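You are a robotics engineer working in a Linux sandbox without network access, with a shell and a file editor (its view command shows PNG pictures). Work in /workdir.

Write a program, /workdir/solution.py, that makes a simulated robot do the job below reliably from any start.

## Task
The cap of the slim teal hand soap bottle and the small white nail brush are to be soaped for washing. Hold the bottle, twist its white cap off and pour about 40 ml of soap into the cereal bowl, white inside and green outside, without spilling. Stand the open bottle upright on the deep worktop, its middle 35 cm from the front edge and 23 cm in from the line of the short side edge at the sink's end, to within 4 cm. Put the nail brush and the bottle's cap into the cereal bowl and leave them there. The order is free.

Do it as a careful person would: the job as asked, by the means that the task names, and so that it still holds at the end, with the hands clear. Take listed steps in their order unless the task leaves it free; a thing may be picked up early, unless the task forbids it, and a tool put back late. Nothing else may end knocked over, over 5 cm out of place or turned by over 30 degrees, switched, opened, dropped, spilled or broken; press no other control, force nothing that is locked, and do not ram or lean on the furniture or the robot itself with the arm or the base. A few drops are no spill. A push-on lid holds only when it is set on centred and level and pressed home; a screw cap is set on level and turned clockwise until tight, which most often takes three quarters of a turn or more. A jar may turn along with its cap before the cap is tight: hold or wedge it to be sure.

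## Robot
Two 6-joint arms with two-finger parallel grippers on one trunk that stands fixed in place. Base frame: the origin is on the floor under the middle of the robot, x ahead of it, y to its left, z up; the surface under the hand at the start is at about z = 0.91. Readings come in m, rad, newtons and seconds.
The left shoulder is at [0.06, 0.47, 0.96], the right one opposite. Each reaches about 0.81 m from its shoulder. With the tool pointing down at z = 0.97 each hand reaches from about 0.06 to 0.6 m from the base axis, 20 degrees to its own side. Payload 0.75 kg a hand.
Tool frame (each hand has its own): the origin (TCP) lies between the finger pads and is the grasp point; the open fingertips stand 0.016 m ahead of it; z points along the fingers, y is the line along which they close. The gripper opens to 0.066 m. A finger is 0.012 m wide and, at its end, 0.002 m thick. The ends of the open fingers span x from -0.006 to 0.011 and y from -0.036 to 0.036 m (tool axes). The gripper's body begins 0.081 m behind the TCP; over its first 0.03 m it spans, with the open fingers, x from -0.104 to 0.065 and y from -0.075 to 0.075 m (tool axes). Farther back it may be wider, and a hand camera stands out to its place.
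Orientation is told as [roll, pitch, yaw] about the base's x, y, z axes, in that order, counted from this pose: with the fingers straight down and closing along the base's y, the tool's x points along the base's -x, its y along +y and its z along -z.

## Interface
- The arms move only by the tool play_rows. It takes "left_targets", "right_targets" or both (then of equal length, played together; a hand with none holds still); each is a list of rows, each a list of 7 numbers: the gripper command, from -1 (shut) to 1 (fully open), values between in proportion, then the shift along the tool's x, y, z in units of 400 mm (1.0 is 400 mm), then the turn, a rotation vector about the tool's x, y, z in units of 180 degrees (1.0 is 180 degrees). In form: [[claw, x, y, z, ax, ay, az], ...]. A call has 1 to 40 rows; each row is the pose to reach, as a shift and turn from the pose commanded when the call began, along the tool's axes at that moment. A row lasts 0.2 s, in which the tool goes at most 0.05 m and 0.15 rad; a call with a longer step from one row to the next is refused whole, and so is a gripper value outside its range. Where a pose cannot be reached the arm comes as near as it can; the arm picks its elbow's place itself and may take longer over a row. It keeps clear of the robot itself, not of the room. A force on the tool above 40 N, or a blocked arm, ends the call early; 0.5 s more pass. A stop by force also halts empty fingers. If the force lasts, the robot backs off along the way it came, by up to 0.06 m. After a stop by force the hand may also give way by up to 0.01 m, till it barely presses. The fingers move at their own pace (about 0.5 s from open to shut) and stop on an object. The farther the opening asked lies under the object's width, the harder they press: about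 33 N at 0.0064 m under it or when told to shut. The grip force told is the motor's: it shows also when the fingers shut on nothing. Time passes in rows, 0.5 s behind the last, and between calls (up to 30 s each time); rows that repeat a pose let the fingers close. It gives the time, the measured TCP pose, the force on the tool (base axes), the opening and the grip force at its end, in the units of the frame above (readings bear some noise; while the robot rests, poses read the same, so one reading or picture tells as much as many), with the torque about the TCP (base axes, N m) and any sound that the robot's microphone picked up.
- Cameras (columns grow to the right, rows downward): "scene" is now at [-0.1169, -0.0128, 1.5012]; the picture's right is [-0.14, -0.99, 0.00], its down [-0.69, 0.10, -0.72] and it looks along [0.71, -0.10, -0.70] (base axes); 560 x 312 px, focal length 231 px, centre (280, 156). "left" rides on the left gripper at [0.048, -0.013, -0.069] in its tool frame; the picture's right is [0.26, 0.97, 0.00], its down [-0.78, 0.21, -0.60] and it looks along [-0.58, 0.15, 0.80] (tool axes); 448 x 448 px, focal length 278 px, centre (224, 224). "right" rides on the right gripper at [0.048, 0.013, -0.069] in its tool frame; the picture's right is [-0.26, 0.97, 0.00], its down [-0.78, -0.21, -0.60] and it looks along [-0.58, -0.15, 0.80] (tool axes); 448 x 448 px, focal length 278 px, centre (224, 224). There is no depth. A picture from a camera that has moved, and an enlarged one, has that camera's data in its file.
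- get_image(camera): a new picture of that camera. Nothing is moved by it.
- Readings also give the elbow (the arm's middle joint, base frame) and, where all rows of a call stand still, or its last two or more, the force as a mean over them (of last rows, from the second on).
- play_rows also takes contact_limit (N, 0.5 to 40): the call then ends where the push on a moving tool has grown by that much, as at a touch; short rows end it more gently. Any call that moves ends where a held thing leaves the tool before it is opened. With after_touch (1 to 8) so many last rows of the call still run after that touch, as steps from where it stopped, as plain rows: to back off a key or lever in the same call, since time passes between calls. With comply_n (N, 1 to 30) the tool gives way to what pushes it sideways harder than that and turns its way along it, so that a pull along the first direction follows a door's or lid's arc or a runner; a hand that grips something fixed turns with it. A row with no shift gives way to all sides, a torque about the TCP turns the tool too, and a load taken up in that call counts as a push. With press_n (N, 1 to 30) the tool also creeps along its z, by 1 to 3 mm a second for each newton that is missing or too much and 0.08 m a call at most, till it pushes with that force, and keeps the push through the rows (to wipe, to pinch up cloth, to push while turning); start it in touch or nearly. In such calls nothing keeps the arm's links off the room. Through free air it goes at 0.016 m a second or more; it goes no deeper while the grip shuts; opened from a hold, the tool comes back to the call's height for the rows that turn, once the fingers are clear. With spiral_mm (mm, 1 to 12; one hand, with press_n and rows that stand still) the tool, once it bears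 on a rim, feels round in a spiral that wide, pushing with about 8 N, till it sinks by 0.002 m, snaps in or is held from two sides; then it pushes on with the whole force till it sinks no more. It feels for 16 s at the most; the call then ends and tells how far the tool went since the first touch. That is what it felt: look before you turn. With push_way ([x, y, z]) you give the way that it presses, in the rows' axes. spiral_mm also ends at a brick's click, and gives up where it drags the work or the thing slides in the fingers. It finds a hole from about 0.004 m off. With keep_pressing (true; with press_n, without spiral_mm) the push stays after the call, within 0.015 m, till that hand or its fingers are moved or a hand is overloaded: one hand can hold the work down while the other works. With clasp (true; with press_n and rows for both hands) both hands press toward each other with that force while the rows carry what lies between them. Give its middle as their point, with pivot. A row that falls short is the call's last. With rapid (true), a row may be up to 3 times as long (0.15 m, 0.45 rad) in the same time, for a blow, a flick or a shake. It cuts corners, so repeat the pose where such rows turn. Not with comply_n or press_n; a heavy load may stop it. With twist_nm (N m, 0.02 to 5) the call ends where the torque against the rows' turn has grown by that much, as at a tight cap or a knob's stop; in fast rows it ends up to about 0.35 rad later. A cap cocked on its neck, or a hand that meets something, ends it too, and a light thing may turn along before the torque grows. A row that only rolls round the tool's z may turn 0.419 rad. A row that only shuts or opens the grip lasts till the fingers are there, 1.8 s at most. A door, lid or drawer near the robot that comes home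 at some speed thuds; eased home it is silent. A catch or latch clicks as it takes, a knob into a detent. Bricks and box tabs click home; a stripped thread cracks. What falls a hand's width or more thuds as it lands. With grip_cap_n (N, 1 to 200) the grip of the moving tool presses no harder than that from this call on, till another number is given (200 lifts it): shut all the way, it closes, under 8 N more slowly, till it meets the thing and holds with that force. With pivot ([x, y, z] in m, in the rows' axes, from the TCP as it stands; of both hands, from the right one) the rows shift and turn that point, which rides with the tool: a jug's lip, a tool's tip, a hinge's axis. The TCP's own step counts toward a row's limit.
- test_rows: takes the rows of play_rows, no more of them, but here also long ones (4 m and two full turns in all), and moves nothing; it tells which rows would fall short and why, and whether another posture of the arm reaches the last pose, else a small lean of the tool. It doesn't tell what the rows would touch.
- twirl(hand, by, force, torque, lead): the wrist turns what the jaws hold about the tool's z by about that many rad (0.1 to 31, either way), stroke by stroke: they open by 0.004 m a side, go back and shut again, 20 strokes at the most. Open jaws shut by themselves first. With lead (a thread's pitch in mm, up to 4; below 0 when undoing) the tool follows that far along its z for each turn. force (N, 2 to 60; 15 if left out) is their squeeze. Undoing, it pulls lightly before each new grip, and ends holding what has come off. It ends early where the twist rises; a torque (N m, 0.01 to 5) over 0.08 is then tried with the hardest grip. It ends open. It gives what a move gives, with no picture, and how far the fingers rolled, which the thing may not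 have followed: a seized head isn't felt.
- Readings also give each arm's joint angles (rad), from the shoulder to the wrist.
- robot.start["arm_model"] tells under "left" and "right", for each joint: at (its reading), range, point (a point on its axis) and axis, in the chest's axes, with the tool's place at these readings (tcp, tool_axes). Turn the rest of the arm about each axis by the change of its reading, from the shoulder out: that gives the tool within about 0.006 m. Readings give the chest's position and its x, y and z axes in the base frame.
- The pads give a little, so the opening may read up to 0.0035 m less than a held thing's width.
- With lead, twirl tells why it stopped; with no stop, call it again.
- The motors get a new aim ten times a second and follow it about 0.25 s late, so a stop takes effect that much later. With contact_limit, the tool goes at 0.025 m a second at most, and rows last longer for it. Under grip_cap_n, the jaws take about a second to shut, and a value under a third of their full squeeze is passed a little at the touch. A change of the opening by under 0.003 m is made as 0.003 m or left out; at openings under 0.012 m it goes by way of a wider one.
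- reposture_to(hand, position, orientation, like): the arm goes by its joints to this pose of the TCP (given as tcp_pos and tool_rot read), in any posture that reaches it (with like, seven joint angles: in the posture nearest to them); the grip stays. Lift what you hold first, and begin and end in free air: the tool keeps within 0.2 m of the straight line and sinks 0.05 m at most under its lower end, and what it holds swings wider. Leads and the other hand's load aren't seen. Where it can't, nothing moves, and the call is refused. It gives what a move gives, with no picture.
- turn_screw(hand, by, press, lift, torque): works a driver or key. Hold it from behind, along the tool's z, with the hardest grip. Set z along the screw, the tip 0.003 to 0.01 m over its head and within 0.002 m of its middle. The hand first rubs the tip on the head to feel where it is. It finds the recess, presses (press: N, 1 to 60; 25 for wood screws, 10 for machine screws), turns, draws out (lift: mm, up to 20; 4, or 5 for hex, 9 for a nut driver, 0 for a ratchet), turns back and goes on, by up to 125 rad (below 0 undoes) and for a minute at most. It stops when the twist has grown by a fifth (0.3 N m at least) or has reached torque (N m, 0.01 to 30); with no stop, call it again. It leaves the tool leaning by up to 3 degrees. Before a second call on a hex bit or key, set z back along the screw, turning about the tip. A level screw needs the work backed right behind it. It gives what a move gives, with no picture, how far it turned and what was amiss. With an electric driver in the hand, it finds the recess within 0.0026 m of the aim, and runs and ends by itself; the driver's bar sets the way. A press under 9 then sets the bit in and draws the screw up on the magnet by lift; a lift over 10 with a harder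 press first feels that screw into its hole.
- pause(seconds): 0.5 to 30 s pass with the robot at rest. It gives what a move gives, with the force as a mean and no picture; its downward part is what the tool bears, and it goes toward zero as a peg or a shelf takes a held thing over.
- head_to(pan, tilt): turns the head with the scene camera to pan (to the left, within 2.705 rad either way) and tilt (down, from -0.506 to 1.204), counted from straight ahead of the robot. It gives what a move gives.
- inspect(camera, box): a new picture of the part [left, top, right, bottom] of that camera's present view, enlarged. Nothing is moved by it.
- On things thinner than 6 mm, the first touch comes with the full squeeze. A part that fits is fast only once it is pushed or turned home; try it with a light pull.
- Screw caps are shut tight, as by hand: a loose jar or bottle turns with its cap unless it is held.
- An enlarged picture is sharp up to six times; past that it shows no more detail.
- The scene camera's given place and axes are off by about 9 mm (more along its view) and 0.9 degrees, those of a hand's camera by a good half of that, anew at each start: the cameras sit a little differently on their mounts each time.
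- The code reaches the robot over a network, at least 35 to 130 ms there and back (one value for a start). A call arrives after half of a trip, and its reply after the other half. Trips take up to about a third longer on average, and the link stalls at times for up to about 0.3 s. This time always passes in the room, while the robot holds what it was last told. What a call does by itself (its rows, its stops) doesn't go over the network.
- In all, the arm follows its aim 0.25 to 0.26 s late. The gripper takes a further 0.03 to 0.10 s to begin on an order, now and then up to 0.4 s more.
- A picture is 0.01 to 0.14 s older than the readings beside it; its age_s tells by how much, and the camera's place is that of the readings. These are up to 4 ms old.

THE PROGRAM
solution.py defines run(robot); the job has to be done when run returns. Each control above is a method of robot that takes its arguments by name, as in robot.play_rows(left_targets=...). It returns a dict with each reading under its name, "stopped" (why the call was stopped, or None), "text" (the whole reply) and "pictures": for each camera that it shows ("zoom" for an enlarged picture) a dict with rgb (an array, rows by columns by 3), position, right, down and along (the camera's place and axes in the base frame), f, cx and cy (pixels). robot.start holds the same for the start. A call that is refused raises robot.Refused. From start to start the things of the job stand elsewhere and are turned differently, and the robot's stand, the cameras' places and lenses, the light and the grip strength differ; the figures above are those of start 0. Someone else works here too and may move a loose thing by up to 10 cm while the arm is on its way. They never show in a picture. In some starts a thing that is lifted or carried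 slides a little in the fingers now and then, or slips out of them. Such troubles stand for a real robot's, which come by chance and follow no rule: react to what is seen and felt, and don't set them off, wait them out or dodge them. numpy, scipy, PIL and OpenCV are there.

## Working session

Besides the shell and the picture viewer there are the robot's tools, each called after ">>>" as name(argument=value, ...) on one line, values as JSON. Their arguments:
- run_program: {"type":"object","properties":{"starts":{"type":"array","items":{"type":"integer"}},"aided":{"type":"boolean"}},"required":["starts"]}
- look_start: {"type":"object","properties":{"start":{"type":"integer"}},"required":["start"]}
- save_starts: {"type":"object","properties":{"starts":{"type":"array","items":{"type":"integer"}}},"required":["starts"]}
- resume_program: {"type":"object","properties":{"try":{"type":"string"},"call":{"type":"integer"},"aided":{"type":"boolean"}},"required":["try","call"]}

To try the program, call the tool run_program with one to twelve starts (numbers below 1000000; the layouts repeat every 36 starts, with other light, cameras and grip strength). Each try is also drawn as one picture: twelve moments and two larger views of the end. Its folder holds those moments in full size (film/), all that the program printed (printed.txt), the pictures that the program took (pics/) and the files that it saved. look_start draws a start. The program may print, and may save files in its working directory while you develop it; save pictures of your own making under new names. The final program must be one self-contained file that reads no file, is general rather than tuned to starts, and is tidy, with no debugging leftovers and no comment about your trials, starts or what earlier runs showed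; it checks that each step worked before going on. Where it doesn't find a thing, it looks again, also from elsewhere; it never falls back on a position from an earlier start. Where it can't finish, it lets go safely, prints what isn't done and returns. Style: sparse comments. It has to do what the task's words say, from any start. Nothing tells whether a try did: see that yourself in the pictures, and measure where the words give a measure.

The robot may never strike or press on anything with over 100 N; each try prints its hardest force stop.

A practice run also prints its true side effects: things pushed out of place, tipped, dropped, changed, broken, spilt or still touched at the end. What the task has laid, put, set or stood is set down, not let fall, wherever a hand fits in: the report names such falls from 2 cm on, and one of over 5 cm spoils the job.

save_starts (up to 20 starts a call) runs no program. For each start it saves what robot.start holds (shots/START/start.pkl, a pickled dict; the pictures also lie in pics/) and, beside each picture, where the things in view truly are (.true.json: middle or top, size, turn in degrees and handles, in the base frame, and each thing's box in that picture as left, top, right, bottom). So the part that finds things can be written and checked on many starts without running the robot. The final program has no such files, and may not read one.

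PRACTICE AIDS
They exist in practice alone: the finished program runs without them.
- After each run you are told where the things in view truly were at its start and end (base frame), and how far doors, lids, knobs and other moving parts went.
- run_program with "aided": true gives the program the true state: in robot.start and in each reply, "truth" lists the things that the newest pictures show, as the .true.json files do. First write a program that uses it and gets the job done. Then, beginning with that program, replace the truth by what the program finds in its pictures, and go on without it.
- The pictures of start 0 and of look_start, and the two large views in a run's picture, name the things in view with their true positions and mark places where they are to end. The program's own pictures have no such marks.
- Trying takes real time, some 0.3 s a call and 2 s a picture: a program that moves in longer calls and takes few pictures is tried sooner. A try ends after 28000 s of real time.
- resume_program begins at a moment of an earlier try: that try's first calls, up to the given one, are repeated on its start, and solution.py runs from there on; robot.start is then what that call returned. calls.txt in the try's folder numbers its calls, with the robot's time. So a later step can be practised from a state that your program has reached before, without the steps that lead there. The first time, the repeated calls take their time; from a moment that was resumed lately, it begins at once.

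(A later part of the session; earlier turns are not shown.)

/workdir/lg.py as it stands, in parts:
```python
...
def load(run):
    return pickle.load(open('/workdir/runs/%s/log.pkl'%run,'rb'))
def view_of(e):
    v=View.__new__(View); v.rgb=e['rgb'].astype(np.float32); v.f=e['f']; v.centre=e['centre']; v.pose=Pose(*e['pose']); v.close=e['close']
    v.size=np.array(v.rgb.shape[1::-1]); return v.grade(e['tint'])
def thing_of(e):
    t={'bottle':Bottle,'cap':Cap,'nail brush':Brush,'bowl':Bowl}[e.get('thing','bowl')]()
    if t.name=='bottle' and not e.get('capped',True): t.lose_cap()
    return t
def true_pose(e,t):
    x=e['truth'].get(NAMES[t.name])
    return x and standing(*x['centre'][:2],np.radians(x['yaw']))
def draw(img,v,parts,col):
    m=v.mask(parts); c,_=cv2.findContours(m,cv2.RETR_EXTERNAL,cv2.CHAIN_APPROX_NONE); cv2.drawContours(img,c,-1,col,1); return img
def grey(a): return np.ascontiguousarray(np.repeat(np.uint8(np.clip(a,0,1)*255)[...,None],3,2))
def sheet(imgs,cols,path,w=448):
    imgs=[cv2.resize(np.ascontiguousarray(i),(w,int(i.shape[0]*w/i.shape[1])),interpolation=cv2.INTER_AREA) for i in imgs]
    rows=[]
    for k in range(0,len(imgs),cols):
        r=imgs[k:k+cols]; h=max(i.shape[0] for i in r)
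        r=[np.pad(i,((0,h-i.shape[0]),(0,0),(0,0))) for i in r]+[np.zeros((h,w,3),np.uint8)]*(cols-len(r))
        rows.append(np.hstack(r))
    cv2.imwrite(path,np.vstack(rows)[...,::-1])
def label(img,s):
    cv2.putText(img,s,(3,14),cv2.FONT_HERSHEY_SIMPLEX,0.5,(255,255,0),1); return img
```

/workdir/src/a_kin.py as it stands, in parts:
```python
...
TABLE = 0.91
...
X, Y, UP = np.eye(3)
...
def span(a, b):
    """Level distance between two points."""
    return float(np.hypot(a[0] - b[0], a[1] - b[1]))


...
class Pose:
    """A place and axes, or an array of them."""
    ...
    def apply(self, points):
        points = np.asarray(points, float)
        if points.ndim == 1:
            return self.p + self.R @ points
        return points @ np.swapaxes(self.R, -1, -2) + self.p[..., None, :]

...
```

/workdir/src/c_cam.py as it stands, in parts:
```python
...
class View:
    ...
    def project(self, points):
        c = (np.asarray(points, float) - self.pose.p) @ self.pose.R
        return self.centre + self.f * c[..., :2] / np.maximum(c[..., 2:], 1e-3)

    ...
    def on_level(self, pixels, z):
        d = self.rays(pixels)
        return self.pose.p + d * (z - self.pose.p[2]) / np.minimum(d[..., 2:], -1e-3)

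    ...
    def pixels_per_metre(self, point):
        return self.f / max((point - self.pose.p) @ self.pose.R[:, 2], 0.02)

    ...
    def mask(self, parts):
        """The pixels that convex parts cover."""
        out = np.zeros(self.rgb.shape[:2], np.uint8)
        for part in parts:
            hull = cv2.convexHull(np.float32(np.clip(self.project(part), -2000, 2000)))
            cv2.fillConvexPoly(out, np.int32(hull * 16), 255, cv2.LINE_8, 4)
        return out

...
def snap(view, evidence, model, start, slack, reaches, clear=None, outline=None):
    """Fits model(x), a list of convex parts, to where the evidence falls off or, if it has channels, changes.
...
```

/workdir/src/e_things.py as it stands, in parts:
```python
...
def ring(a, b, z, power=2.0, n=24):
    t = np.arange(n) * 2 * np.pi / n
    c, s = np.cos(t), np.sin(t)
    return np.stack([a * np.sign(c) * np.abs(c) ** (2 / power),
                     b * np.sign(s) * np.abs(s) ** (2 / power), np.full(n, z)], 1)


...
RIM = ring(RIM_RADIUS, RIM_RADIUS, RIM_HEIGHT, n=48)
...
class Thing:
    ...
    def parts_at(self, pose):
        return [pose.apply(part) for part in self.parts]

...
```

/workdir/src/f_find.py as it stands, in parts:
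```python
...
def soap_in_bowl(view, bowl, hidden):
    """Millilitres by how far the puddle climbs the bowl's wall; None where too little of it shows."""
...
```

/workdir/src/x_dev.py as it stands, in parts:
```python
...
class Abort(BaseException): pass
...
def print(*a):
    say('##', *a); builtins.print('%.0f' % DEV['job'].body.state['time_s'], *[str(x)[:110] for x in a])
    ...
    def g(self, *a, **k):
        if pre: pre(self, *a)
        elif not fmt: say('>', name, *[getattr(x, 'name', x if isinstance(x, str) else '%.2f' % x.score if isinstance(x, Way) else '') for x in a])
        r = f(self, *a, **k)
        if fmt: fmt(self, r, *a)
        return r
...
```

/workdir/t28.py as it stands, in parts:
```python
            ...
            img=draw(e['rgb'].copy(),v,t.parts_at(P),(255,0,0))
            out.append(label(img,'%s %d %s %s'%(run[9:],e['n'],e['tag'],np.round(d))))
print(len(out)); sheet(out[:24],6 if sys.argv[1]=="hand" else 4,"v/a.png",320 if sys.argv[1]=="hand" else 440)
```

View /workdir/v/a.png

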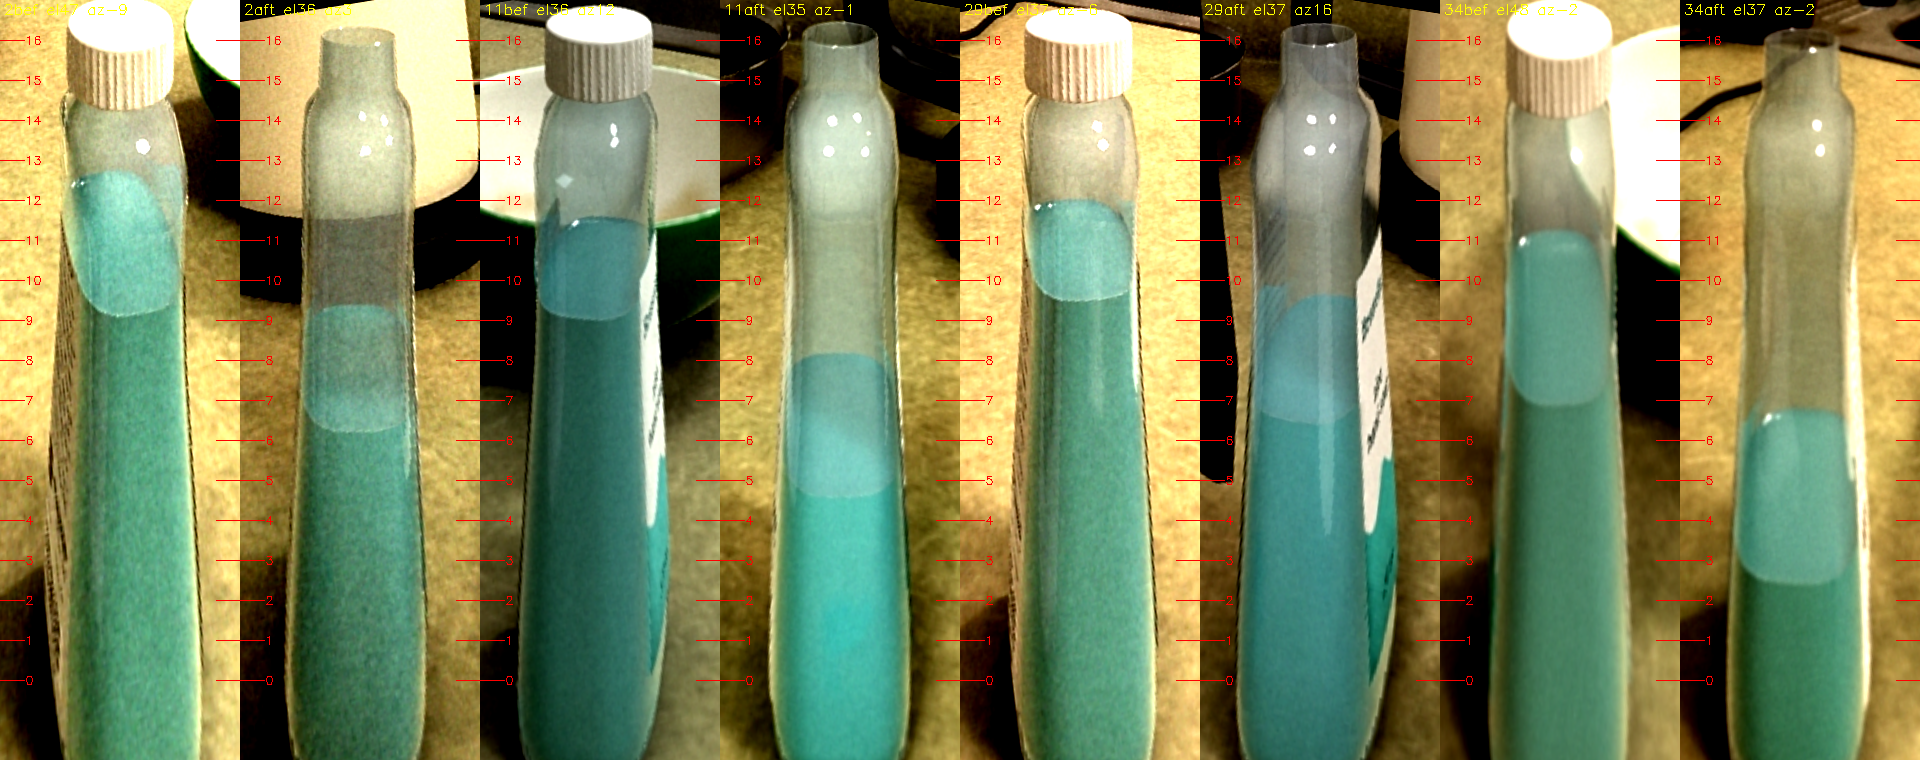

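View /workdir/v/b.png

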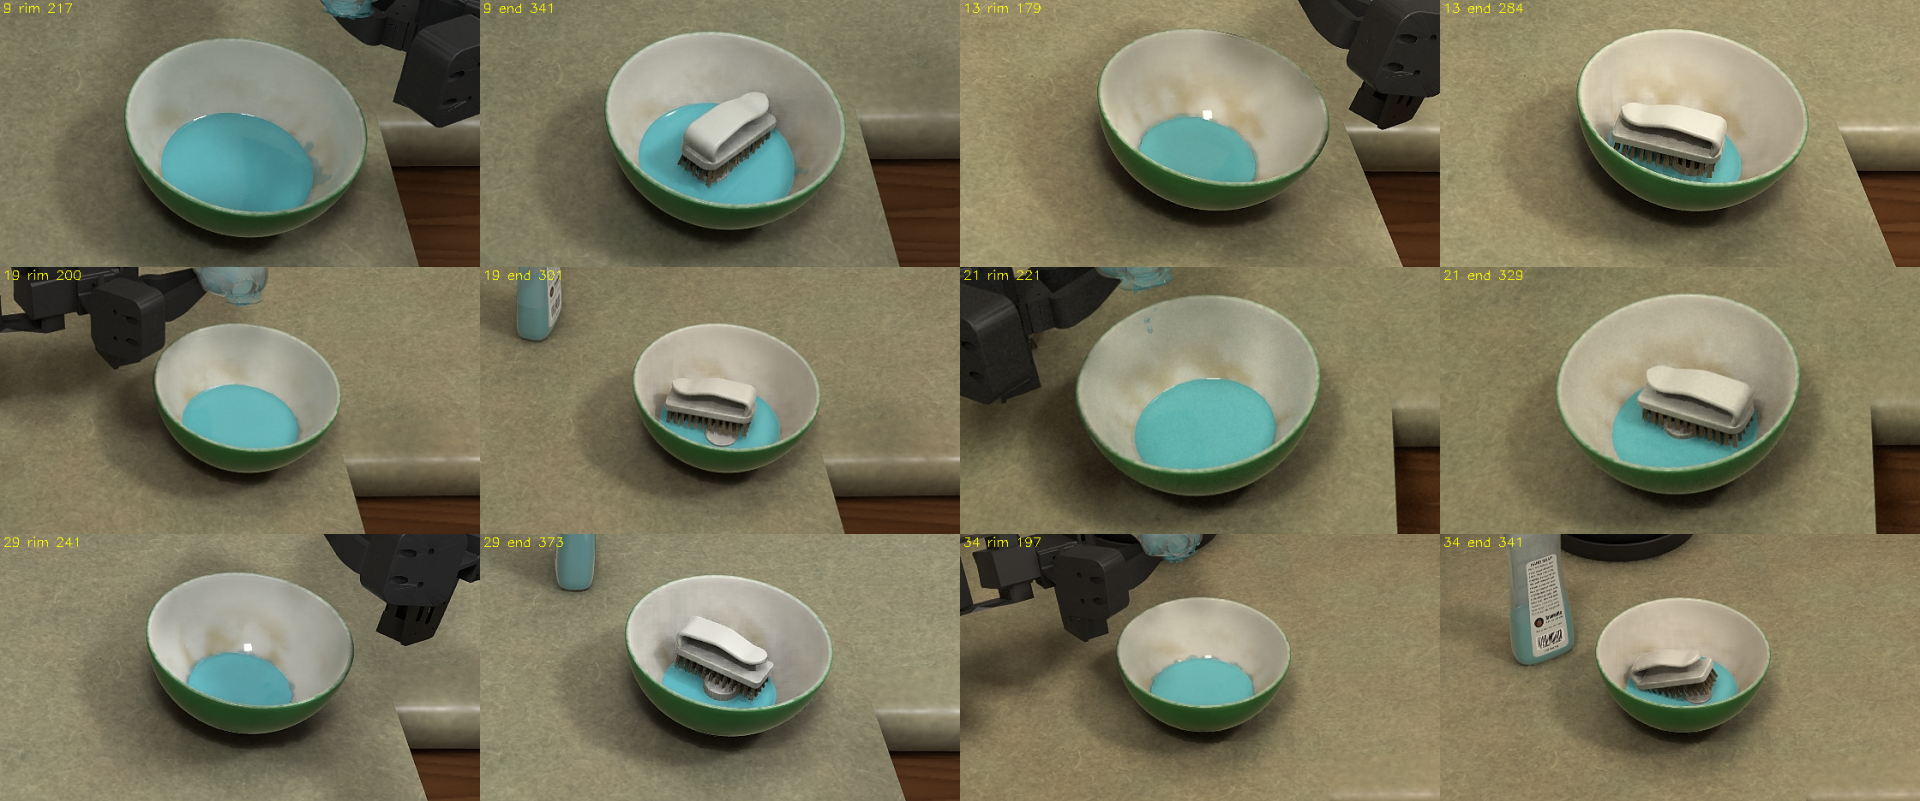

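```bash
cd /workdir; export OMP_NUM_THREADS=1; cat > t38.py <<'E'
from lg import *
from scipy.optimize import least_squares
def circle(xy, c0, w=0.3):
    f=lambda x: np.append((np.linalg.norm(xy-x[:2],axis=1)-x[2])*1000, (x[:2]-c0)*1000*w)
    r=least_squares(f,[*c0,np.median(np.linalg.norm(xy-c0,axis=1))],loss='cauchy',f_scale=0.7,x_scale=0.001)
    return r.x, np.median(np.abs(f(r.x)))
def puddle(v,B,z=0.018):
    opening=cv2.erode(v.mask([B.apply(RIM)]),np.ones((9,9)))>0
    red=-v.red
    top=max(np.percentile(red[opening],93),0.45)
    soap=(red>0.5*top)&opening
    soap=cv2.morphologyEx(np.uint8(soap),cv2.MORPH_OPEN,np.ones((7,7)))
    cs,_=cv2.findContours(soap,cv2.RETR_EXTERNAL,cv2.CHAIN_APPROX_NONE)
    if not cs: return None
    c=max(cs,key=cv2.contourArea)[:,0]
    ok=cv2.erode(np.uint8(opening)*np.uint8(v.clear),np.ones((7,7)))[c[:,1],c[:,0]]>0
    c=c[ok]
    if len(c)<20: return None
    xy=v.on_level(c,TABLE+z)[:,:2]
    x,res=circle(xy,B.p[:2])
    return x,res,c
def rim_free(v,B):
    x,share=snap(v,v.pale,lambda x:[B.apply(RIM*[x[2],x[3],1]+[x[0],x[1],0])],[0,0,1,1],[.005,.005,.03,.03],[4,3,2,2],v.clear)
    return x
LV={'2':36,'9':72,'11':48,'13':np.nan,'19':64,'21':50,'29':31,'34':60}
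if __name__=='__main__':
  ims=[]
  for s in LV:
    L=[e for e in load('024_start'+s) if e['kind']=='rim' and not e['close']]
    n=[int(l[1:4]) for l in open('runs/024_start%s/dev.txt'%s) if 'gauge' in l]
    L=[e for e in L if e['n'] in n]
    out=[]
    for e in L[-14:]:
        v=view_of(e); B=Pose(*e['fit']); p=puddle(v,B); out.append(p[0][2]*1000 if p else 0)
    x,res,c=p
    t=e['truth']['cereal bowl']
    print(s,LV[s],'r %.1f'%(x[2]*1000),'off',np.round((x[:2]-B.p[:2])*1000,1),'res %.2f'%res,'yaw',t['yaw'],'rim',rim_free(v,B)[2:],'B err',np.round((B.p-t['centre'])[:2]*1000),np.round(out,1))
    im=e['rgb'].copy(); im[c[:,1],c[:,0]]=(255,0,0); draw(im,v,[B.apply(RIM)],(255,255,0)); draw(im,v,[ring(x[2],x[2],TABLE+.018)+[*x[:2],0]],(0,0,255)); ims.append(label(im,s))
  sheet(ims,4,'v/b.png',w=480)
E
python3 t38.py
```

```text
2 36 r 38.6 off [ 4.1 -0.5] res 0.80 yaw -148.0 rim [1.028 1.014] B err [-1. -1.] [ 0.   0.   0.  14.7 23.3 16.1 22.3 34.5 35.  36.7 36.7 37.9 38.3 38.6]
9 72 r 47.6 off [-8.8  2.2] res 0.22 yaw -72.0 rim [0.97  0.971] B err [14.  2.] [28.7 36.4 38.6 38.7 38.4 41.3 42.8 43.4 44.1 45.7 45.9 45.9 48.2 47.6]
11 48 r 42.3 off [ 0.7 -1. ] res 0.38 yaw 75.0 rim [1.014 1.002] B err [4. 2.] [ 0.   0.   0.  10.7 22.8 35.1 32.7 35.7 37.  39.1 38.7 39.3 41.8 42.3]
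13 nan r 39.3 off [ 1.2 -0.5] res 0.59 yaw 31.0 rim [1.021 1.011] B err [0. 0.] [  0.    0.    0.    0.    0.    0.  100.3  17.4  19.6  24.2  34.9  35.7  37.1  39.3]
19 64 r 47.2 off [-3.2  0.8] res 0.24 yaw -121.0 rim [0.992 0.978] B err [7. 2.] [130.6  27.6  28.2  34.5  36.8  38.   39.4  41.5  41.9  41.9  41.8  43.1  44.6  47.2]
21 50 r 44.5 off [-3.7 -0.5] res 0.17 yaw 71.0 rim [0.995 0.989] B err [6. 1.] [   0.     0.   113.3  105.3  105.1 1239.    22.    29.9   35.3   37.4   38.4   39.8   41.9   44.5]
29 31 r 38.9 off [ 5.3 -1. ] res 0.61 yaw -156.0 rim [1.029 1.022] B err [-7.  1.] [ 0.   0.   0.   0.  11.7 17.  21.  26.9 33.9 35.7 35.9 35.9 38.  38.9]
34 60 r 46.0 off [-5.1  0.1] res 0.38 yaw -88.0 rim [0.993 0.985] B err [5. 0.] [68.5 18.  25.8 33.2 36.5 37.8 38.3 40.  42.1 41.9 42.  41.7 43.6 46. ]
```

View /workdir/v/b.png

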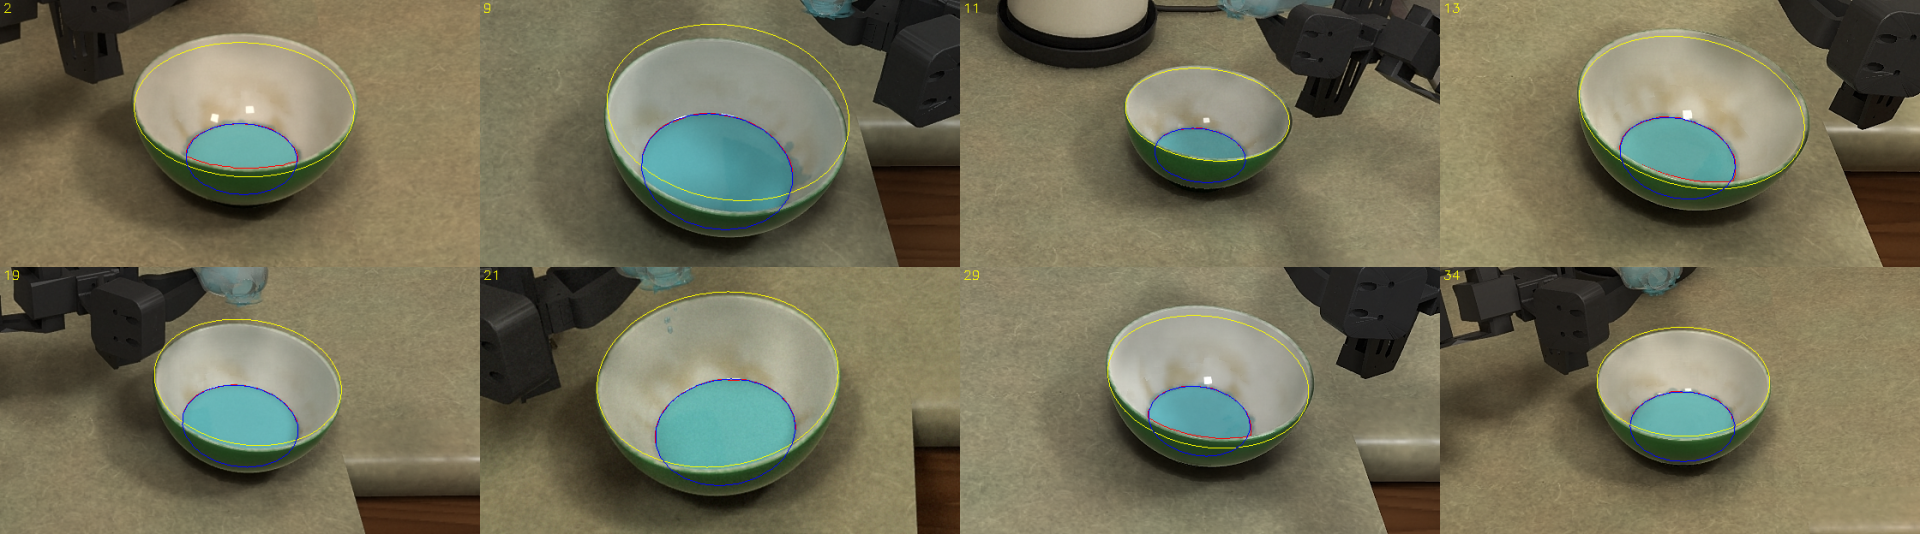

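```bash
cd /workdir; export OMP_NUM_THREADS=1; cat > t39.py <<'E'
from t38 import *
import json
print({tuple(t['size']) for f in glob.glob('shots/*/*scene*.true.json')+glob.glob('shots/*/pics/*scene*.true.json') for t in (lambda d: d if isinstance(d,list) else d.get('things',[]))(json.load(open(f))) if t['name']=='cereal bowl'})
def rim3(v,B):
    sc=v.pixels_per_metre(B.p)
    x,share=snap(v,v.pale,lambda x:[RIM+x],B.p,[.015]*3,[max(r*sc,2) for r in (.012,.006,.004,.002,.0015)],v.clear)
    return Pose(x),share
if __name__=='__main__':
  for s in LV:
    L=[e for e in load('024_start'+s) if e['kind']=='rim' and not e['close']]
    n=[int(l[1:4]) for l in open('runs/024_start%s/dev.txt'%s) if 'gauge' in l]
    L=[e for e in L if e['n'] in n]
    out=[];g=[];zs=[]
    for e in L[-14:]:
        v=view_of(e); B,share=rim3(v,Pose(*e['fit'])); p=puddle(v,B,0.018+B.p[2]-TABLE); out.append(p[0][2]*1000 if p else 0); g.append(soap_in_bowl(v,B,np.zeros_like(v.clear,bool))); zs.append(B.p[2]-TABLE)
    x,res,c=p
    t=e['truth']['cereal bowl']
    print(s,LV[s],'r %.1f'%(x[2]*1000),'off',np.round((x[:2]-B.p[:2])*1000,1),'res %.2f'%res,'B err',np.round((B.p-t['centre'])[:2]*1000),'z %.1f +- %.1f'%(np.mean(zs)*1000,np.std(zs)*1000),'share %.2f'%share,t['size'],'\n   ',np.round(out,1),'\n   ',np.round(g,1))
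E
python3 t39.py
```

```text
{(0.15, 0.148, 0.068)}
2 36 r 38.7 off [-4.8  0.6] res 0.27 B err [-7. -1.] z 10.8 +- 0.4 share 0.98 [0.15, 0.148, 0.068] 
    [ 0.   0.   0.  53.4 21.4 31.4 27.7 35.7 35.3 37.  36.9 38.1 38.1 38.7] 
    [ 0.   0.   0.2  1.3  3.3  6.9 10.  10.3 16.1 19.7 19.6 22.1 28.1 28.8]
9 72 r 48.8 off [ 1.3 -0.4] res 0.20 B err [17.  1.] z -15.7 +- 0.2 share 1.00 [0.15, 0.148, 0.068] 
    [29.7 36.4 36.9 38.7 39.5 41.6 42.9 43.4 45.  46.2 46.4 46.4 49.3 48.8] 
    [10.  13.9 17.5 25.  30.  35.5 43.5 44.  50.8 57.  59.6 60.1 72.9 70.7]
11 48 r 41.5 off [-1.5 -0.4] res 0.42 B err [1. 3.] z 3.7 +- 0.3 share 1.00 [0.15, 0.148, 0.068] 
    [ 0.   0.   0.   0.  21.3 35.  31.8 35.2 36.9 39.2 39.1 38.9 41.5 41.5] 
    [ 0.   0.   0.4  3.2  8.  10.  15.4 18.6 26.4 29.1 28.7 31.5 37.  42. ]
13 nan r 38.8 off [-4.4  1.7] res 0.33 B err [-2.  1.] z 7.5 +- 0.3 share 0.97 [0.15, 0.148, 0.068] 
    [  0.    0.    0.    0.    0.    0.   89.4 743.5  26.   27.2  34.8  35.5  36.8  38.8] 
    [ 0.   0.   0.   0.   0.   0.   0.9  3.   6.5  9.8 12.  16.6 20.6 29. ]
19 64 r 47.9 off [ 1.2 -0.2] res 0.24 B err [11.  1.] z -8.1 +- 0.3 share 1.00 [0.15, 0.148, 0.068] 
    [226.9  28.1  28.9  35.1  37.2  38.6  40.   42.   42.5  42.4  42.4  43.7  45.2  47.9] 
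    [ 2.7  6.  10.1 14.1 20.  28.5 31.  38.8 42.  42.  41.4 46.2 53.  64.8]
21 50 r 44.8 off [-0.8  0. ] res 0.16 B err [7. 1.] z -4.5 +- 0.2 share 1.00 [0.15, 0.148, 0.068] 
    [   0.     0.     0.   108.9  234.  1301.8   44.9   30.7   35.6   37.6   38.8   40.1   42.2   44.8] 
    [ 0.   0.   0.   0.   1.1  3.8  7.6 10.  15.2 22.8 28.9 32.1 39.9 52.1]
29 31 r 38.3 off [-4.3  1.7] res 0.22 B err [-11.   2.] z 12.5 +- 0.3 share 1.00 [0.15, 0.148, 0.068] 
    [ 0.   0.   0.   0.  96.8 16.2 21.  26.9 33.9 35.3 35.5 35.6 37.9 38.3] 
    [ 0.   0.   0.   0.   1.6  4.4  7.  10.1 10.4 14.6 17.1 17.3 21.8 28.1]
34 60 r 46.2 off [-1.1  0. ] res 0.38 B err [8. 0.] z -6.3 +- 0.3 share 1.00 [0.15, 0.148, 0.068] 
    [101.7  18.8  26.2  33.8  36.7  38.   38.6  40.4  42.5  42.4  42.2  42.3  44.   46.2] 
    [ 2.4  6.   9.9 11.8 16.3 21.  27.9 31.4 39.8 41.3 41.5 41.9 46.6 54.5]
```

```bash
cd /workdir; sed -n 1,32p runs/024_start11/dev.txt | cut -c1-200; sed -n 70,80p runs/024_start11/calls.txt | cut -c1-220; ls runs/024_start11 runs/024_start11/film
```

```text
[  2   1.5] > prepare
[ 23  21.7]    zero left [ 0.7  0.   0.  -2.1 -1.4  1.2] mount [ 1.9  2.6 -1.6]
[ 37  42.1]    zero right [ 0.   0.   0.  -0.1  0.3 -4. ] mount [ 1.7 -1.   1.5]
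[ 42  51.4]    spot bowl hand OK score 0.79 share 0.99 shift [-7. -8.] err [0. 0.] yaw 0
[ 42  51.4]    head shift [ 5.9  3.2 -3.4] corner [ 0.302 -0.28   0.91 ] err [2. 2.] yaw 0
[ 45  51.4] > uncap
[ 46  51.4] > pick bottle left 
[ 49  58.9]    spot bottle hand OK score 0.70 share 0.93 shift [4. 0.] err [4. 2.] yaw -2
[ 51  60.0]    grip left 0.066 0.066 lag [ 1. -1.  6.]
[ 72  72.8]    grip left 0.0 0.0283 lag [ 1. -1. -0.]
[ 73  74.2] > put_down bottle 0.95
[ 75  77.3]    held bottle off (tool axes) [-0. -3. -0.] tilt true/own 8 7 w 0.0283
[ 76  79.0] !! play_rows stopped in row 6 (left hand): the force on the tool passed its limit at 40 N (the readings are from after the stop); the commanded pose is now the measured one None ["left joi
[ 76  79.0] ## Trouble in unscrewing the cap: the left arm stopped short (stopped in row 6 (left hand): the force on the tool passed its limit at 40 N (the readings are from after the stop); the comma
[ 79  79.8] > uncap
[ 79  79.8] > put_down bottle 0.95
[ 84  91.1]    down 16.0 lag [-1.7  0.3 12.9]
[ 85  93.0]    grip left 0.066 0.066 lag [-2.  0. 12.]
[ 87  95.0]    left bottle [0.531, -0.014, 0.991] yaw 175.0 tilt 0 meant [ 0.537 -0.01   0.91 ]
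[ 87  95.0]    MOVED cap [0.589, -0.07, 1.124] -> [0.531, -0.014, 1.068] yaw 123.0 175.0 tilt 0
[ 87  95.0]    spot bottle head no score 0.41 share 0.52 shift [-2. -1.] err [4. 4.] yaw 3
[ 89 100.7] > pick bottle right 
[ 91 105.0]    spot bottle hand OK score 0.70 share 0.98 shift [-1. -3.] err [ 0. -0.] yaw -0
[ 92 106.1]    grip right 0.066 0.066 lag [ 2. -0. -0.]
[ 96 108.6]    respot bottle head no score 0.04 share 0.22 shift [5. 4.] err [5. 4.] yaw 10
[ 96 108.6]    spot bottle head no score 0.19 share 0.18 shift [ 64. 108.] err [ 64. 107.] yaw -87
[104 113.8]    spot bottle head no score 0.43 share 0.45 shift [34.  3.] err [34.  3.] yaw 13
[105 113.8]    respot bottle hand OK score 0.45 share 0.72 shift [3. 0.] err [ 3. -0.] yaw 5
[107 117.3]    grip right 0.0 0.0283 lag [1. 2. 0.]
[114 128.6]    held bottle off (tool axes) [0. 1. 1.] tilt true/own 23 23 w 0.0283
[114 128.6]    seat [-1. -0.  5.] deg 1 sure 0.35
[115 129.9]    grip left 0.054 0.054 lag [-2. -1.  3.]
70 70.7 s play_rows
71 71.5 s play_rows
72 72.8 s play_rows
73 74.2 s play_rows
74 77.3 s play_rows
75 77.4 s inspect
76 79.0 s play_rows
77 79.8 s reposture_to
78 79.8 s inspect
79 79.9 s inspect
80 86.3 s play_rows
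runs/024_start11:
calls.txt
dev.txt
film
film.png
log.pkl
pics
printed.txt
solution.py

runs/024_start11/film:
00_0s.png
01_19s.png
02_42s.png
03_74s.png
04_101s.png
05_126s.png
06_161s.png
07_203s.png
08_254s.png
09_341s.png
10_424s.png
11_495s.png
```

```bash
cd /workdir; grep -n -B12 -A28 "left the tool\|held thing" runs/024_start2/dev.txt | cut -c1-190 | head -70
```

```text
107-[267 292.9]    held cap off (tool axes) [ 7.  1. -4.] tilt true/own 29 29 w 0.0252
108-[272 296.3]    rim hand True share 0.95 err [-0.  1.] yaw 0
109-[276 301.6]    grip right 0.036 0.036 lag [ 2. -1. -3.]
110-[278 303.3]    left cap [0.571, -0.055, 0.925] yaw 75.0 tilt 0 meant [ 0.561 -0.056  0.917]
111-[278 303.3]    in soap cap hand True
112-[281 303.3] > sink nail brush
113-[282 303.3] > pick nail brush left 
114-[284 316.0]    grip left 0.054 0.0538 lag [-1.  1.  7.]
115-[287 320.8]    respot nail brush hand OK score 0.43 share 0.52 shift [-3. -7.] err [-1. -5.] yaw -2
116-[291 323.1]    respot nail brush hand OK score 0.46 share 0.56 shift [-2. -0.] err [-3. -6.] yaw 3
117-[293 326.0]    grip left 0.0 0.0271 lag [-0. -1. -0.]
118-[294 327.1] > put_down nail brush 0.72
119:[295 329.8] !! play_rows stopped in row 5 (left hand): the held thing left the tool; the commanded pose is now the measured one None ["left joints allow a turn about the tool's z of: [5.
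120-[295 329.8]    width left nail brush 0.0271 -> 0.0
121:[295 329.8] ## Trouble in putting the nail brush in the bowl: the left arm stopped short (stopped in row 5 (left hand): the held thing left the tool; the commanded pose is now the measur
122-[296 331.8]    grip left 0.054 0.054 lag [1. 0. 0.]
123-[298 332.5]    MOVED nail brush [0.35, 0.166, 0.929] -> [0.39, 0.215, 0.924] yaw -81.0 43.0 tilt 90
124-[298 332.5]    spot nail brush head no score 0.33 share 0.22 shift [48. 59.] err [6. 3.] yaw 5
125-[299 332.5]    spot nail brush head no score 0.40 share 0.42 shift [42. 61.] err [1. 4.] yaw -6
126-[301 332.5]    spot nail brush head no score 0.63 share 0.56 shift [-4. -3.] err [145. 240.] yaw 42
127-[302 332.5]    spot nail brush head no score 0.33 share 0.46 shift [18. 22.] err [299.  40.] yaw 47
128-[303 332.5]    spot nail brush head no score 0.32 share 0.45 shift [2. 1.] err [299.  40.] yaw 47
129-[304 332.5]    spot nail brush head no score 0.38 share 0.43 shift [-8. -6.] err [-0.  4.] yaw -6
130-[306 338.0]    spot nail brush head OK score 0.62 share 0.51 shift [36. 61.] err [-6.  4.] yaw -0
131-[308 338.0] > sink nail brush
132-[309 338.0] > pick nail brush left 
133-[310 342.5]    grip left 0.054 0.054 lag [-0.  0.  4.]
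134-[313 345.4]    respot nail brush hand no score 0.29 share 0.43 shift [-1. -2.] err [-6.  3.] yaw -0
135-[318 348.0]    respot nail brush hand OK score 0.35 share 0.43 shift [ 1. -1.] err [-5.  4.] yaw -0
136-[321 351.9]    grip left 0.0 0.0355 lag [-1. -2. -0.]
137-[322 353.0] > put_down nail brush 0.71
138-[324 355.4]    held nail brush off (tool axes) [-6.  3.  2.] tilt true/own 94 10 w 0.0353
139-[328 364.2]    down 16.0 lag [ 0.4 -0.4  1.2]
140-[329 365.4]    down 3.0 lag [ 0.6 -0.6  2.1]
141-[330 366.3]    down -7.0 lag [ 1.6 -0.   6.8]
142-[331 368.3]    grip left 0.054 0.0538 lag [ 2. -0.  7.]
143-[333 370.2]    left nail brush [0.381, 0.133, 0.924] yaw -138.0 tilt 90 meant [0.383 0.137 0.91 ]
144-[333 370.2]    spot nail brush head no score 0.25 share 0.23 shift [ 5. -2.] err [6. 1.] yaw 4
145-[335 375.9]    spot nail brush head no score 0.47 share 0.22 shift [12. -6.] err [14. -3.] yaw -9
146-[337 375.9]    spot nail brush head no score 0.54 share 0.49 shift [-3. -4.] err [154. 322.] yaw 47
147-[338 375.9]    spot nail brush head no score 0.47 share 0.21 shift [-1. -2.] err [ 8. -6.] yaw -12
148-[339 375.9]    spot nail brush head no score 0.52 share 0.34 shift [-9. -1.] err [290. 340.] yaw -51
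149-[340 375.9]    spot nail brush head no score 0.46 share 0.24 shift [9. 5.] err [ 5. -7.] yaw -13
```

```bash
cd /workdir; grep "^\[ 76" runs/024_start11/dev.txt | head -1 | cut -c180-900; cat runs/024_start11/printed.txt | head -20 | cut -c1-200; ls runs/024_start11/pics | sed -n 1,200p | tr '\n' ' ' | cut -c1-900; python3 -c "
import cv2,numpy as np
a=[cv2.imread('runs/024_start11/film/'+f) for f in ('03_74s.png','04_101s.png')]; print(a[0].shape); cv2.imwrite('v/a.png',np.hstack(a))"
```

```text
d one None ["left joints allow a turn about the tool's z of: [2.618, -3.316]", 'stops so far: 1, the hardest at 40 N', 'stopped in row 6 (left hand): the force on the tool passed its limit at 40 N (the readings are from after the stop); the commanded pose is now the measured one']
79 Trouble in unscrewing the cap: the left arm stopped short (stopped in row 6 (left hand): the force on the tool
343 Trouble in putting the nail brush in the bowl: the nail brush isn't where it was
364 Trouble in putting the nail brush in the bowl: the nail brush isn't where it was
425 Trouble in putting the nail brush in the bowl: the nail brush has been moved
442 Trouble in putting the nail brush in the bowl: the nail brush isn't where it was
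461 Trouble in putting the nail brush in the bowl: the nail brush isn't where it was
482 Trouble in putting the nail brush in the bowl: the nail brush isn't where it was
488 Not done: putting the nail brush in the bowl
END 488 s, poured 48.0
000_left.json 000_left.png 000_right.json 000_right.png 000_scene.json 000_scene.png 007_scene.json 007_scene.png 008_zoom.json 008_zoom.png 009_zoom.json 009_zoom.png 010_zoom.json 010_zoom.png 011_zoom.json 011_zoom.png 012_zoom.json 012_zoom.png 013_zoom.json 013_zoom.png 014_left.json 014_left.png 016_left.json 016_left.png 019_left.json 019_left.png 024_left.json 024_left.png 026_left.json 026_left.png 031_right.json 031_right.png 034_right.json 034_right.png 036_right.json 036_right.png 041_right.json 041_right.png 044_right.json 044_right.png 050_right.json 050_right.png 051_zoom.json 051_zoom.png 052_zoom.json 052_zoom.png 053_zoom.json 053_zoom.png 054_zoom.json 054_zoom.png 058_left.json 058_left.png 059_zoom.json 059_zoom.png 063_zoom.json 063_zoom.png 065_zoom.json 065_zoom.png 067_zoom.json 067_zoom.png 070_zoom.json 070_zoom.png 071_zoom.json 071_zoom.png 072_zoom.json 072_
(400, 640, 3)
```

View /workdir/v/a.png

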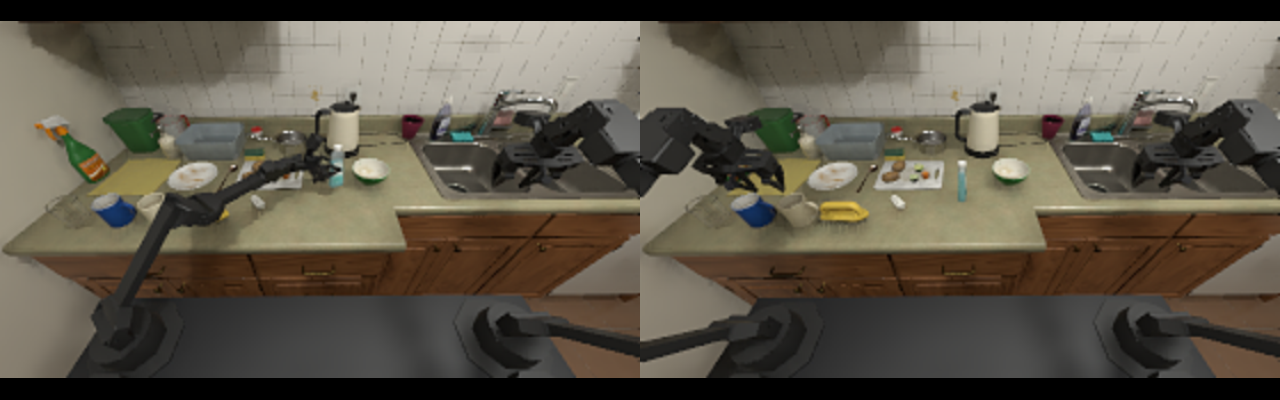

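```bash
cd /workdir; cat > solution.py <<'E'
def run(robot):
    print({k: v for k, v in robot.start.items() if k.startswith('left')})
    print([(t['name'], t['centre']) for t in robot.start.get('truth', []) if t['name'] in ('hand soap bottle','lid')])
    r = robot.pause(seconds=1.0)
    print({k: v for k, v in r.items() if k.startswith('left_c') or k.startswith('left_m')})
E
```

```text
(no output)
```

>>> resume_program(try="024_start11", call=82, aided=true)

```text
start 11: the program ran to its end; ended at 90 s after 1 calls; force stops 1, the hardest at 40 N; side effects: hand soap is still touched; picture: runs/025_start11/film.png
truly, at the start (base frame, m): hand soap bottle middle [0.564, -0.069, 0.991], turned 106.0 degrees; cereal bowl middle [0.634, -0.213, 0.944], turned 75.0 degrees; deep worktop top [0.69, 0.37, 0.91], turned -90.0 degrees; nail brush middle [0.489, 0.227, 0.929], turned -140.0 degrees; lid middle [0.564, -0.069, 1.068], turned 106.0 degrees; mug middle [0.42, 0.532, 0.957], turned -90.0 degrees; scrubbing brush middle [0.42, 0.393, 0.952], turned -90.0 degrees; mug middle [0.42, 0.682, 0.957], turned -90.0 degrees; side plate middle [0.663, 0.54, 0.92], turned -90.0 degrees; potato middle [0.635, 0.285, 0.939], turned -70.0 degrees
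truly, at the end (base frame, m): cereal bowl middle [0.634, -0.213, 0.944], turned 75.0 degrees; deep worktop top [0.69, 0.37, 0.91], turned -90.0 degrees; nail brush middle [0.489, 0.227, 0.929], turned -140.0 degrees; carrot top middle [0.65, 0.14, 0.933], turned -90.0 degrees; cucumber end middle [0.625, 0.185, 0.933], turned -90.0 degrees; squeezed lime half middle [0.7, 0.175, 0.932], turned -90.0 degrees; cutlery drawer middle [0.519, 0.003, 0.758], slid to 0.0 (shut 0.0, open 0.42); plastic board middle [0.68, 0.21, 0.915], turned -90.0 degrees; potato middle [0.635, 0.285, 0.939], turned -70.0 degrees; potato middle [0.71, 0.265, 0.939], turned -20.0 degrees; kettle middle [0.9, -0.087, 1.024], turned 90.0 degrees; kettle lid middle [0.899, -0.115, 1.125], turned to -0.0 degrees (shut 0.0, open 82.0); kettle base middle [0.9, -0.118, 0.921], turned 90.0 degrees; scrubbing brush middle [0.42, 0.393, 0.952], turned -90.0 degrees; saucepan middle [0.925, 0.21, 0.949], turned 90.0 degrees
truly, parts that move: kettle lid turns from 0 (shut) to 82 (open) degrees: -0 at the start, -0 to -0 on the way, -0 at the end; cutlery drawer slides from 0 (shut) to 420 (open) mm: 0 at the start, 0 to 0 on the way, 0 at the end
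{'left_tcp_pos': [0.5407, -0.0009, 1.0497], 'left_tool_rot': [-0.001, -1.291, 0.028], 'left_contact_force': [11.3, -18.2, -5.1], 'left_moment': [0.1, 0.06, 0.29], 'left_width': 0.0283, 'left_grip_force': 32.9, 'left_joint angles': [1.026, 0.805, 0.0, 0.836, -1.288, 1.054, 1.491], 'left_elbow': [0.1939, 0.25, 1.1251], "left joints allow a turn about the tool's z of": [4.538, -1.571]}
[('hand soap bottle', [0.534, -0.011, 1.053]), ('lid', [0.534, -0.009, 1.13])]
{'left_contact_force': [10.1, -17.3, -4.4], 'left_mean force': [10.8, -17.97, -4.44], 'left_moment': [0.12, 0.06, 0.24]}
```

```bash
cd /workdir; sed -n 80,88p runs/024_start11/calls.txt; grep -h "down 16" runs/02[24]*/dev.txt | awk '{printf "%s ", $NF}' ; cat > solution.py <<'E'
def run(robot):
    print({k: v for k, v in robot.start.items() if k.startswith('left') and 'allow' not in k})
    r = robot.get_image(camera='scene')
    print([(t['name'], t['centre'], t['tilt']) for t in r.get('truth', []) if t['name'] in ('hand soap bottle',)])
E
```

```text
80 86.3 s play_rows
81 87.2 s play_rows
82 88.0 s play_rows
83 88.9 s play_rows
84 91.1 s play_rows
85 93.0 s play_rows
86 95.0 s play_rows
87 95.0 s inspect
88 100.7 s play_rows
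12.9] 2.7] 0.7] -0.4] 2.6] 0.9] 0.3] 2.8] -0.5] 8.4] 1.2] -0.4] -0.2] 2.4] 0.7] 6.1] ] 2.9] 3.8] 0.5] 1.3] -5.2] 0.4] 
```

>>> resume_program(try="024_start11", call=84, aided=true)

```text
start 11: the program ran to its end; ended at 91 s after 1 calls; force stops 0; side effects: hand soap is still touched; hand soap does not stay where it was left; hand soap/cap does not stay where it was left; picture: runs/026_start11/film.png
truly, at the start (base frame, m): hand soap bottle middle [0.564, -0.069, 0.991], turned 106.0 degrees; cereal bowl middle [0.634, -0.213, 0.944], turned 75.0 degrees; deep worktop top [0.69, 0.37, 0.91], turned -90.0 degrees; nail brush middle [0.489, 0.227, 0.929], turned -140.0 degrees; lid middle [0.564, -0.069, 1.068], turned 106.0 degrees; mug middle [0.42, 0.532, 0.957], turned -90.0 degrees; scrubbing brush middle [0.42, 0.393, 0.952], turned -90.0 degrees; mug middle [0.42, 0.682, 0.957], turned -90.0 degrees; side plate middle [0.663, 0.54, 0.92], turned -90.0 degrees; potato middle [0.635, 0.285, 0.939], turned -70.0 degrees
truly, at the end (base frame, m): hand soap bottle middle [0.532, -0.01, 1.02], turned 175.0 degrees; cereal bowl middle [0.634, -0.213, 0.944], turned 75.0 degrees; deep worktop top [0.69, 0.37, 0.91], turned -90.0 degrees; nail brush middle [0.489, 0.227, 0.929], turned -140.0 degrees; lid middle [0.532, -0.007, 1.096], turned 175.0 degrees; carrot top middle [0.65, 0.14, 0.933], turned -90.0 degrees; cucumber end middle [0.625, 0.185, 0.933], turned -90.0 degrees; cutlery drawer middle [0.519, 0.003, 0.758], slid to 0.0 (shut 0.0, open 0.42); squeezed lime half middle [0.7, 0.175, 0.932], turned -90.0 degrees; plastic board middle [0.68, 0.21, 0.915], turned -90.0 degrees; potato middle [0.635, 0.285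, 0.939], turned -70.0 degrees; potato middle [0.71, 0.265, 0.939], turned -20.0 degrees; kettle middle [0.9, -0.087, 1.024], turned 90.0 degrees; kettle lid middle [0.899, -0.115, 1.125], turned to -0.0 degrees (shut 0.0, open 82.0); kettle base middle [0.9, -0.118, 0.921], turned 90.0 degrees; scrubbing brush middle [0.42, 0.393, 0.952], turned -90.0 degrees
truly, parts that move: cutlery drawer slides from 0 (shut) to 420 (open) mm: 0 at the start, 0 to 0 on the way, 0 at the end; kettle lid turns from 0 (shut) to 82 (open) degrees: -0 at the start, -0 to -0 on the way, -0 at the end
{'left_tcp_pos': [0.5396, 0.0008, 1.0169], 'left_tool_rot': [-0.041, -1.296, 0.072], 'left_contact_force': [2.1, -3.3, 3.5], 'left_moment': [0.06, 0.11, 0.32], 'left_width': 0.0283, 'left_grip_force': 32.9, 'left_joint angles': [1.026, 0.817, 0.0, 0.927, -1.351, 1.031, 1.62], 'left_elbow': [0.1939, 0.248, 1.1221]}
[('hand soap bottle', [0.532, -0.01, 1.02], 2)]
```

```bash
cd /workdir; export OMP_NUM_THREADS=1; cat > t40.py <<'E'
from lg import *
ims=[]
def crop(e,v,p,w=0.075):
    c=v.project(p); h=int(w*v.pixels_per_metre(p)); x,y=np.int32(c)
    return lambda im: cv2.resize(np.pad(im,((400,400),(400,400),(0,0)))[y+400-h:y+400+h,x+400-h:x+400+h],(240,240),interpolation=cv2.INTER_LINEAR)
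if __name__=='__main__':
  for run,ns in (('024_start2',(287,291,298,306,313,318,333,335)),('024_start11',None)):
    L=[e for e in load(run) if e['kind']=='spot' and e['thing']=='nail brush']
    if ns is None:
        L=[e for e in L if span(e['fit'][0],e['truth']['nail brush']['centre'])<0.02]; print([(e['n'],e['close'],e['ok']) for e in L]); L=[e for e in L if e['close']][:5]+[e for e in L if not e['close']][::6][:3]
    else: L=[e for e in L if e['n'] in ns][:8]
    A=[];B=[]
    for e in L[:8]:
        v=view_of(e); t=thing_of(e); P=true_pose(e,t); f=crop(e,v,P.p+.02*UP)
        im=e['rgb'].copy(); draw(im,v,t.parts_at(Pose(*e['fit'])),(255,0,0))
        A.append(label(f(im),'%s %d %s'%(run[9:],e['n'],e['ok']))); B.append(f(grey(v.white)))
    ims+=A+[A[0]*0]*(8-len(A))+B+[A[0]*0]*(8-len(A))
  sheet(ims,8,'v/a.png',w=240)
E
python3 t40.py
```

```text
[(141, False, False), (248, False, False), (301, True, True), (305, False, False), (307, True, False), (310, False, False), (311, False, False), (314, False, False), (326, True, True), (330, False, False), (332, True, False), (335, False, False), (336, False, False), (339, False, False), (351, True, True), (356, False, False), (358, True, True), (377, False, True), (379, False, False), (380, False, False), (390, False, False), (390, False, False), (392, True, False), (393, False, False), (395, False, False), (396, False, False), (411, True, True), (414, False, False), (414, False, False), (416, True, False), (417, False, False), (419, False, False), (420, False, False), (425, False, False), (434, False, False), (434, False, False), (436, True, True), (441, False, False), (441, False, False), (443, True, False), (444, False, False)]
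```

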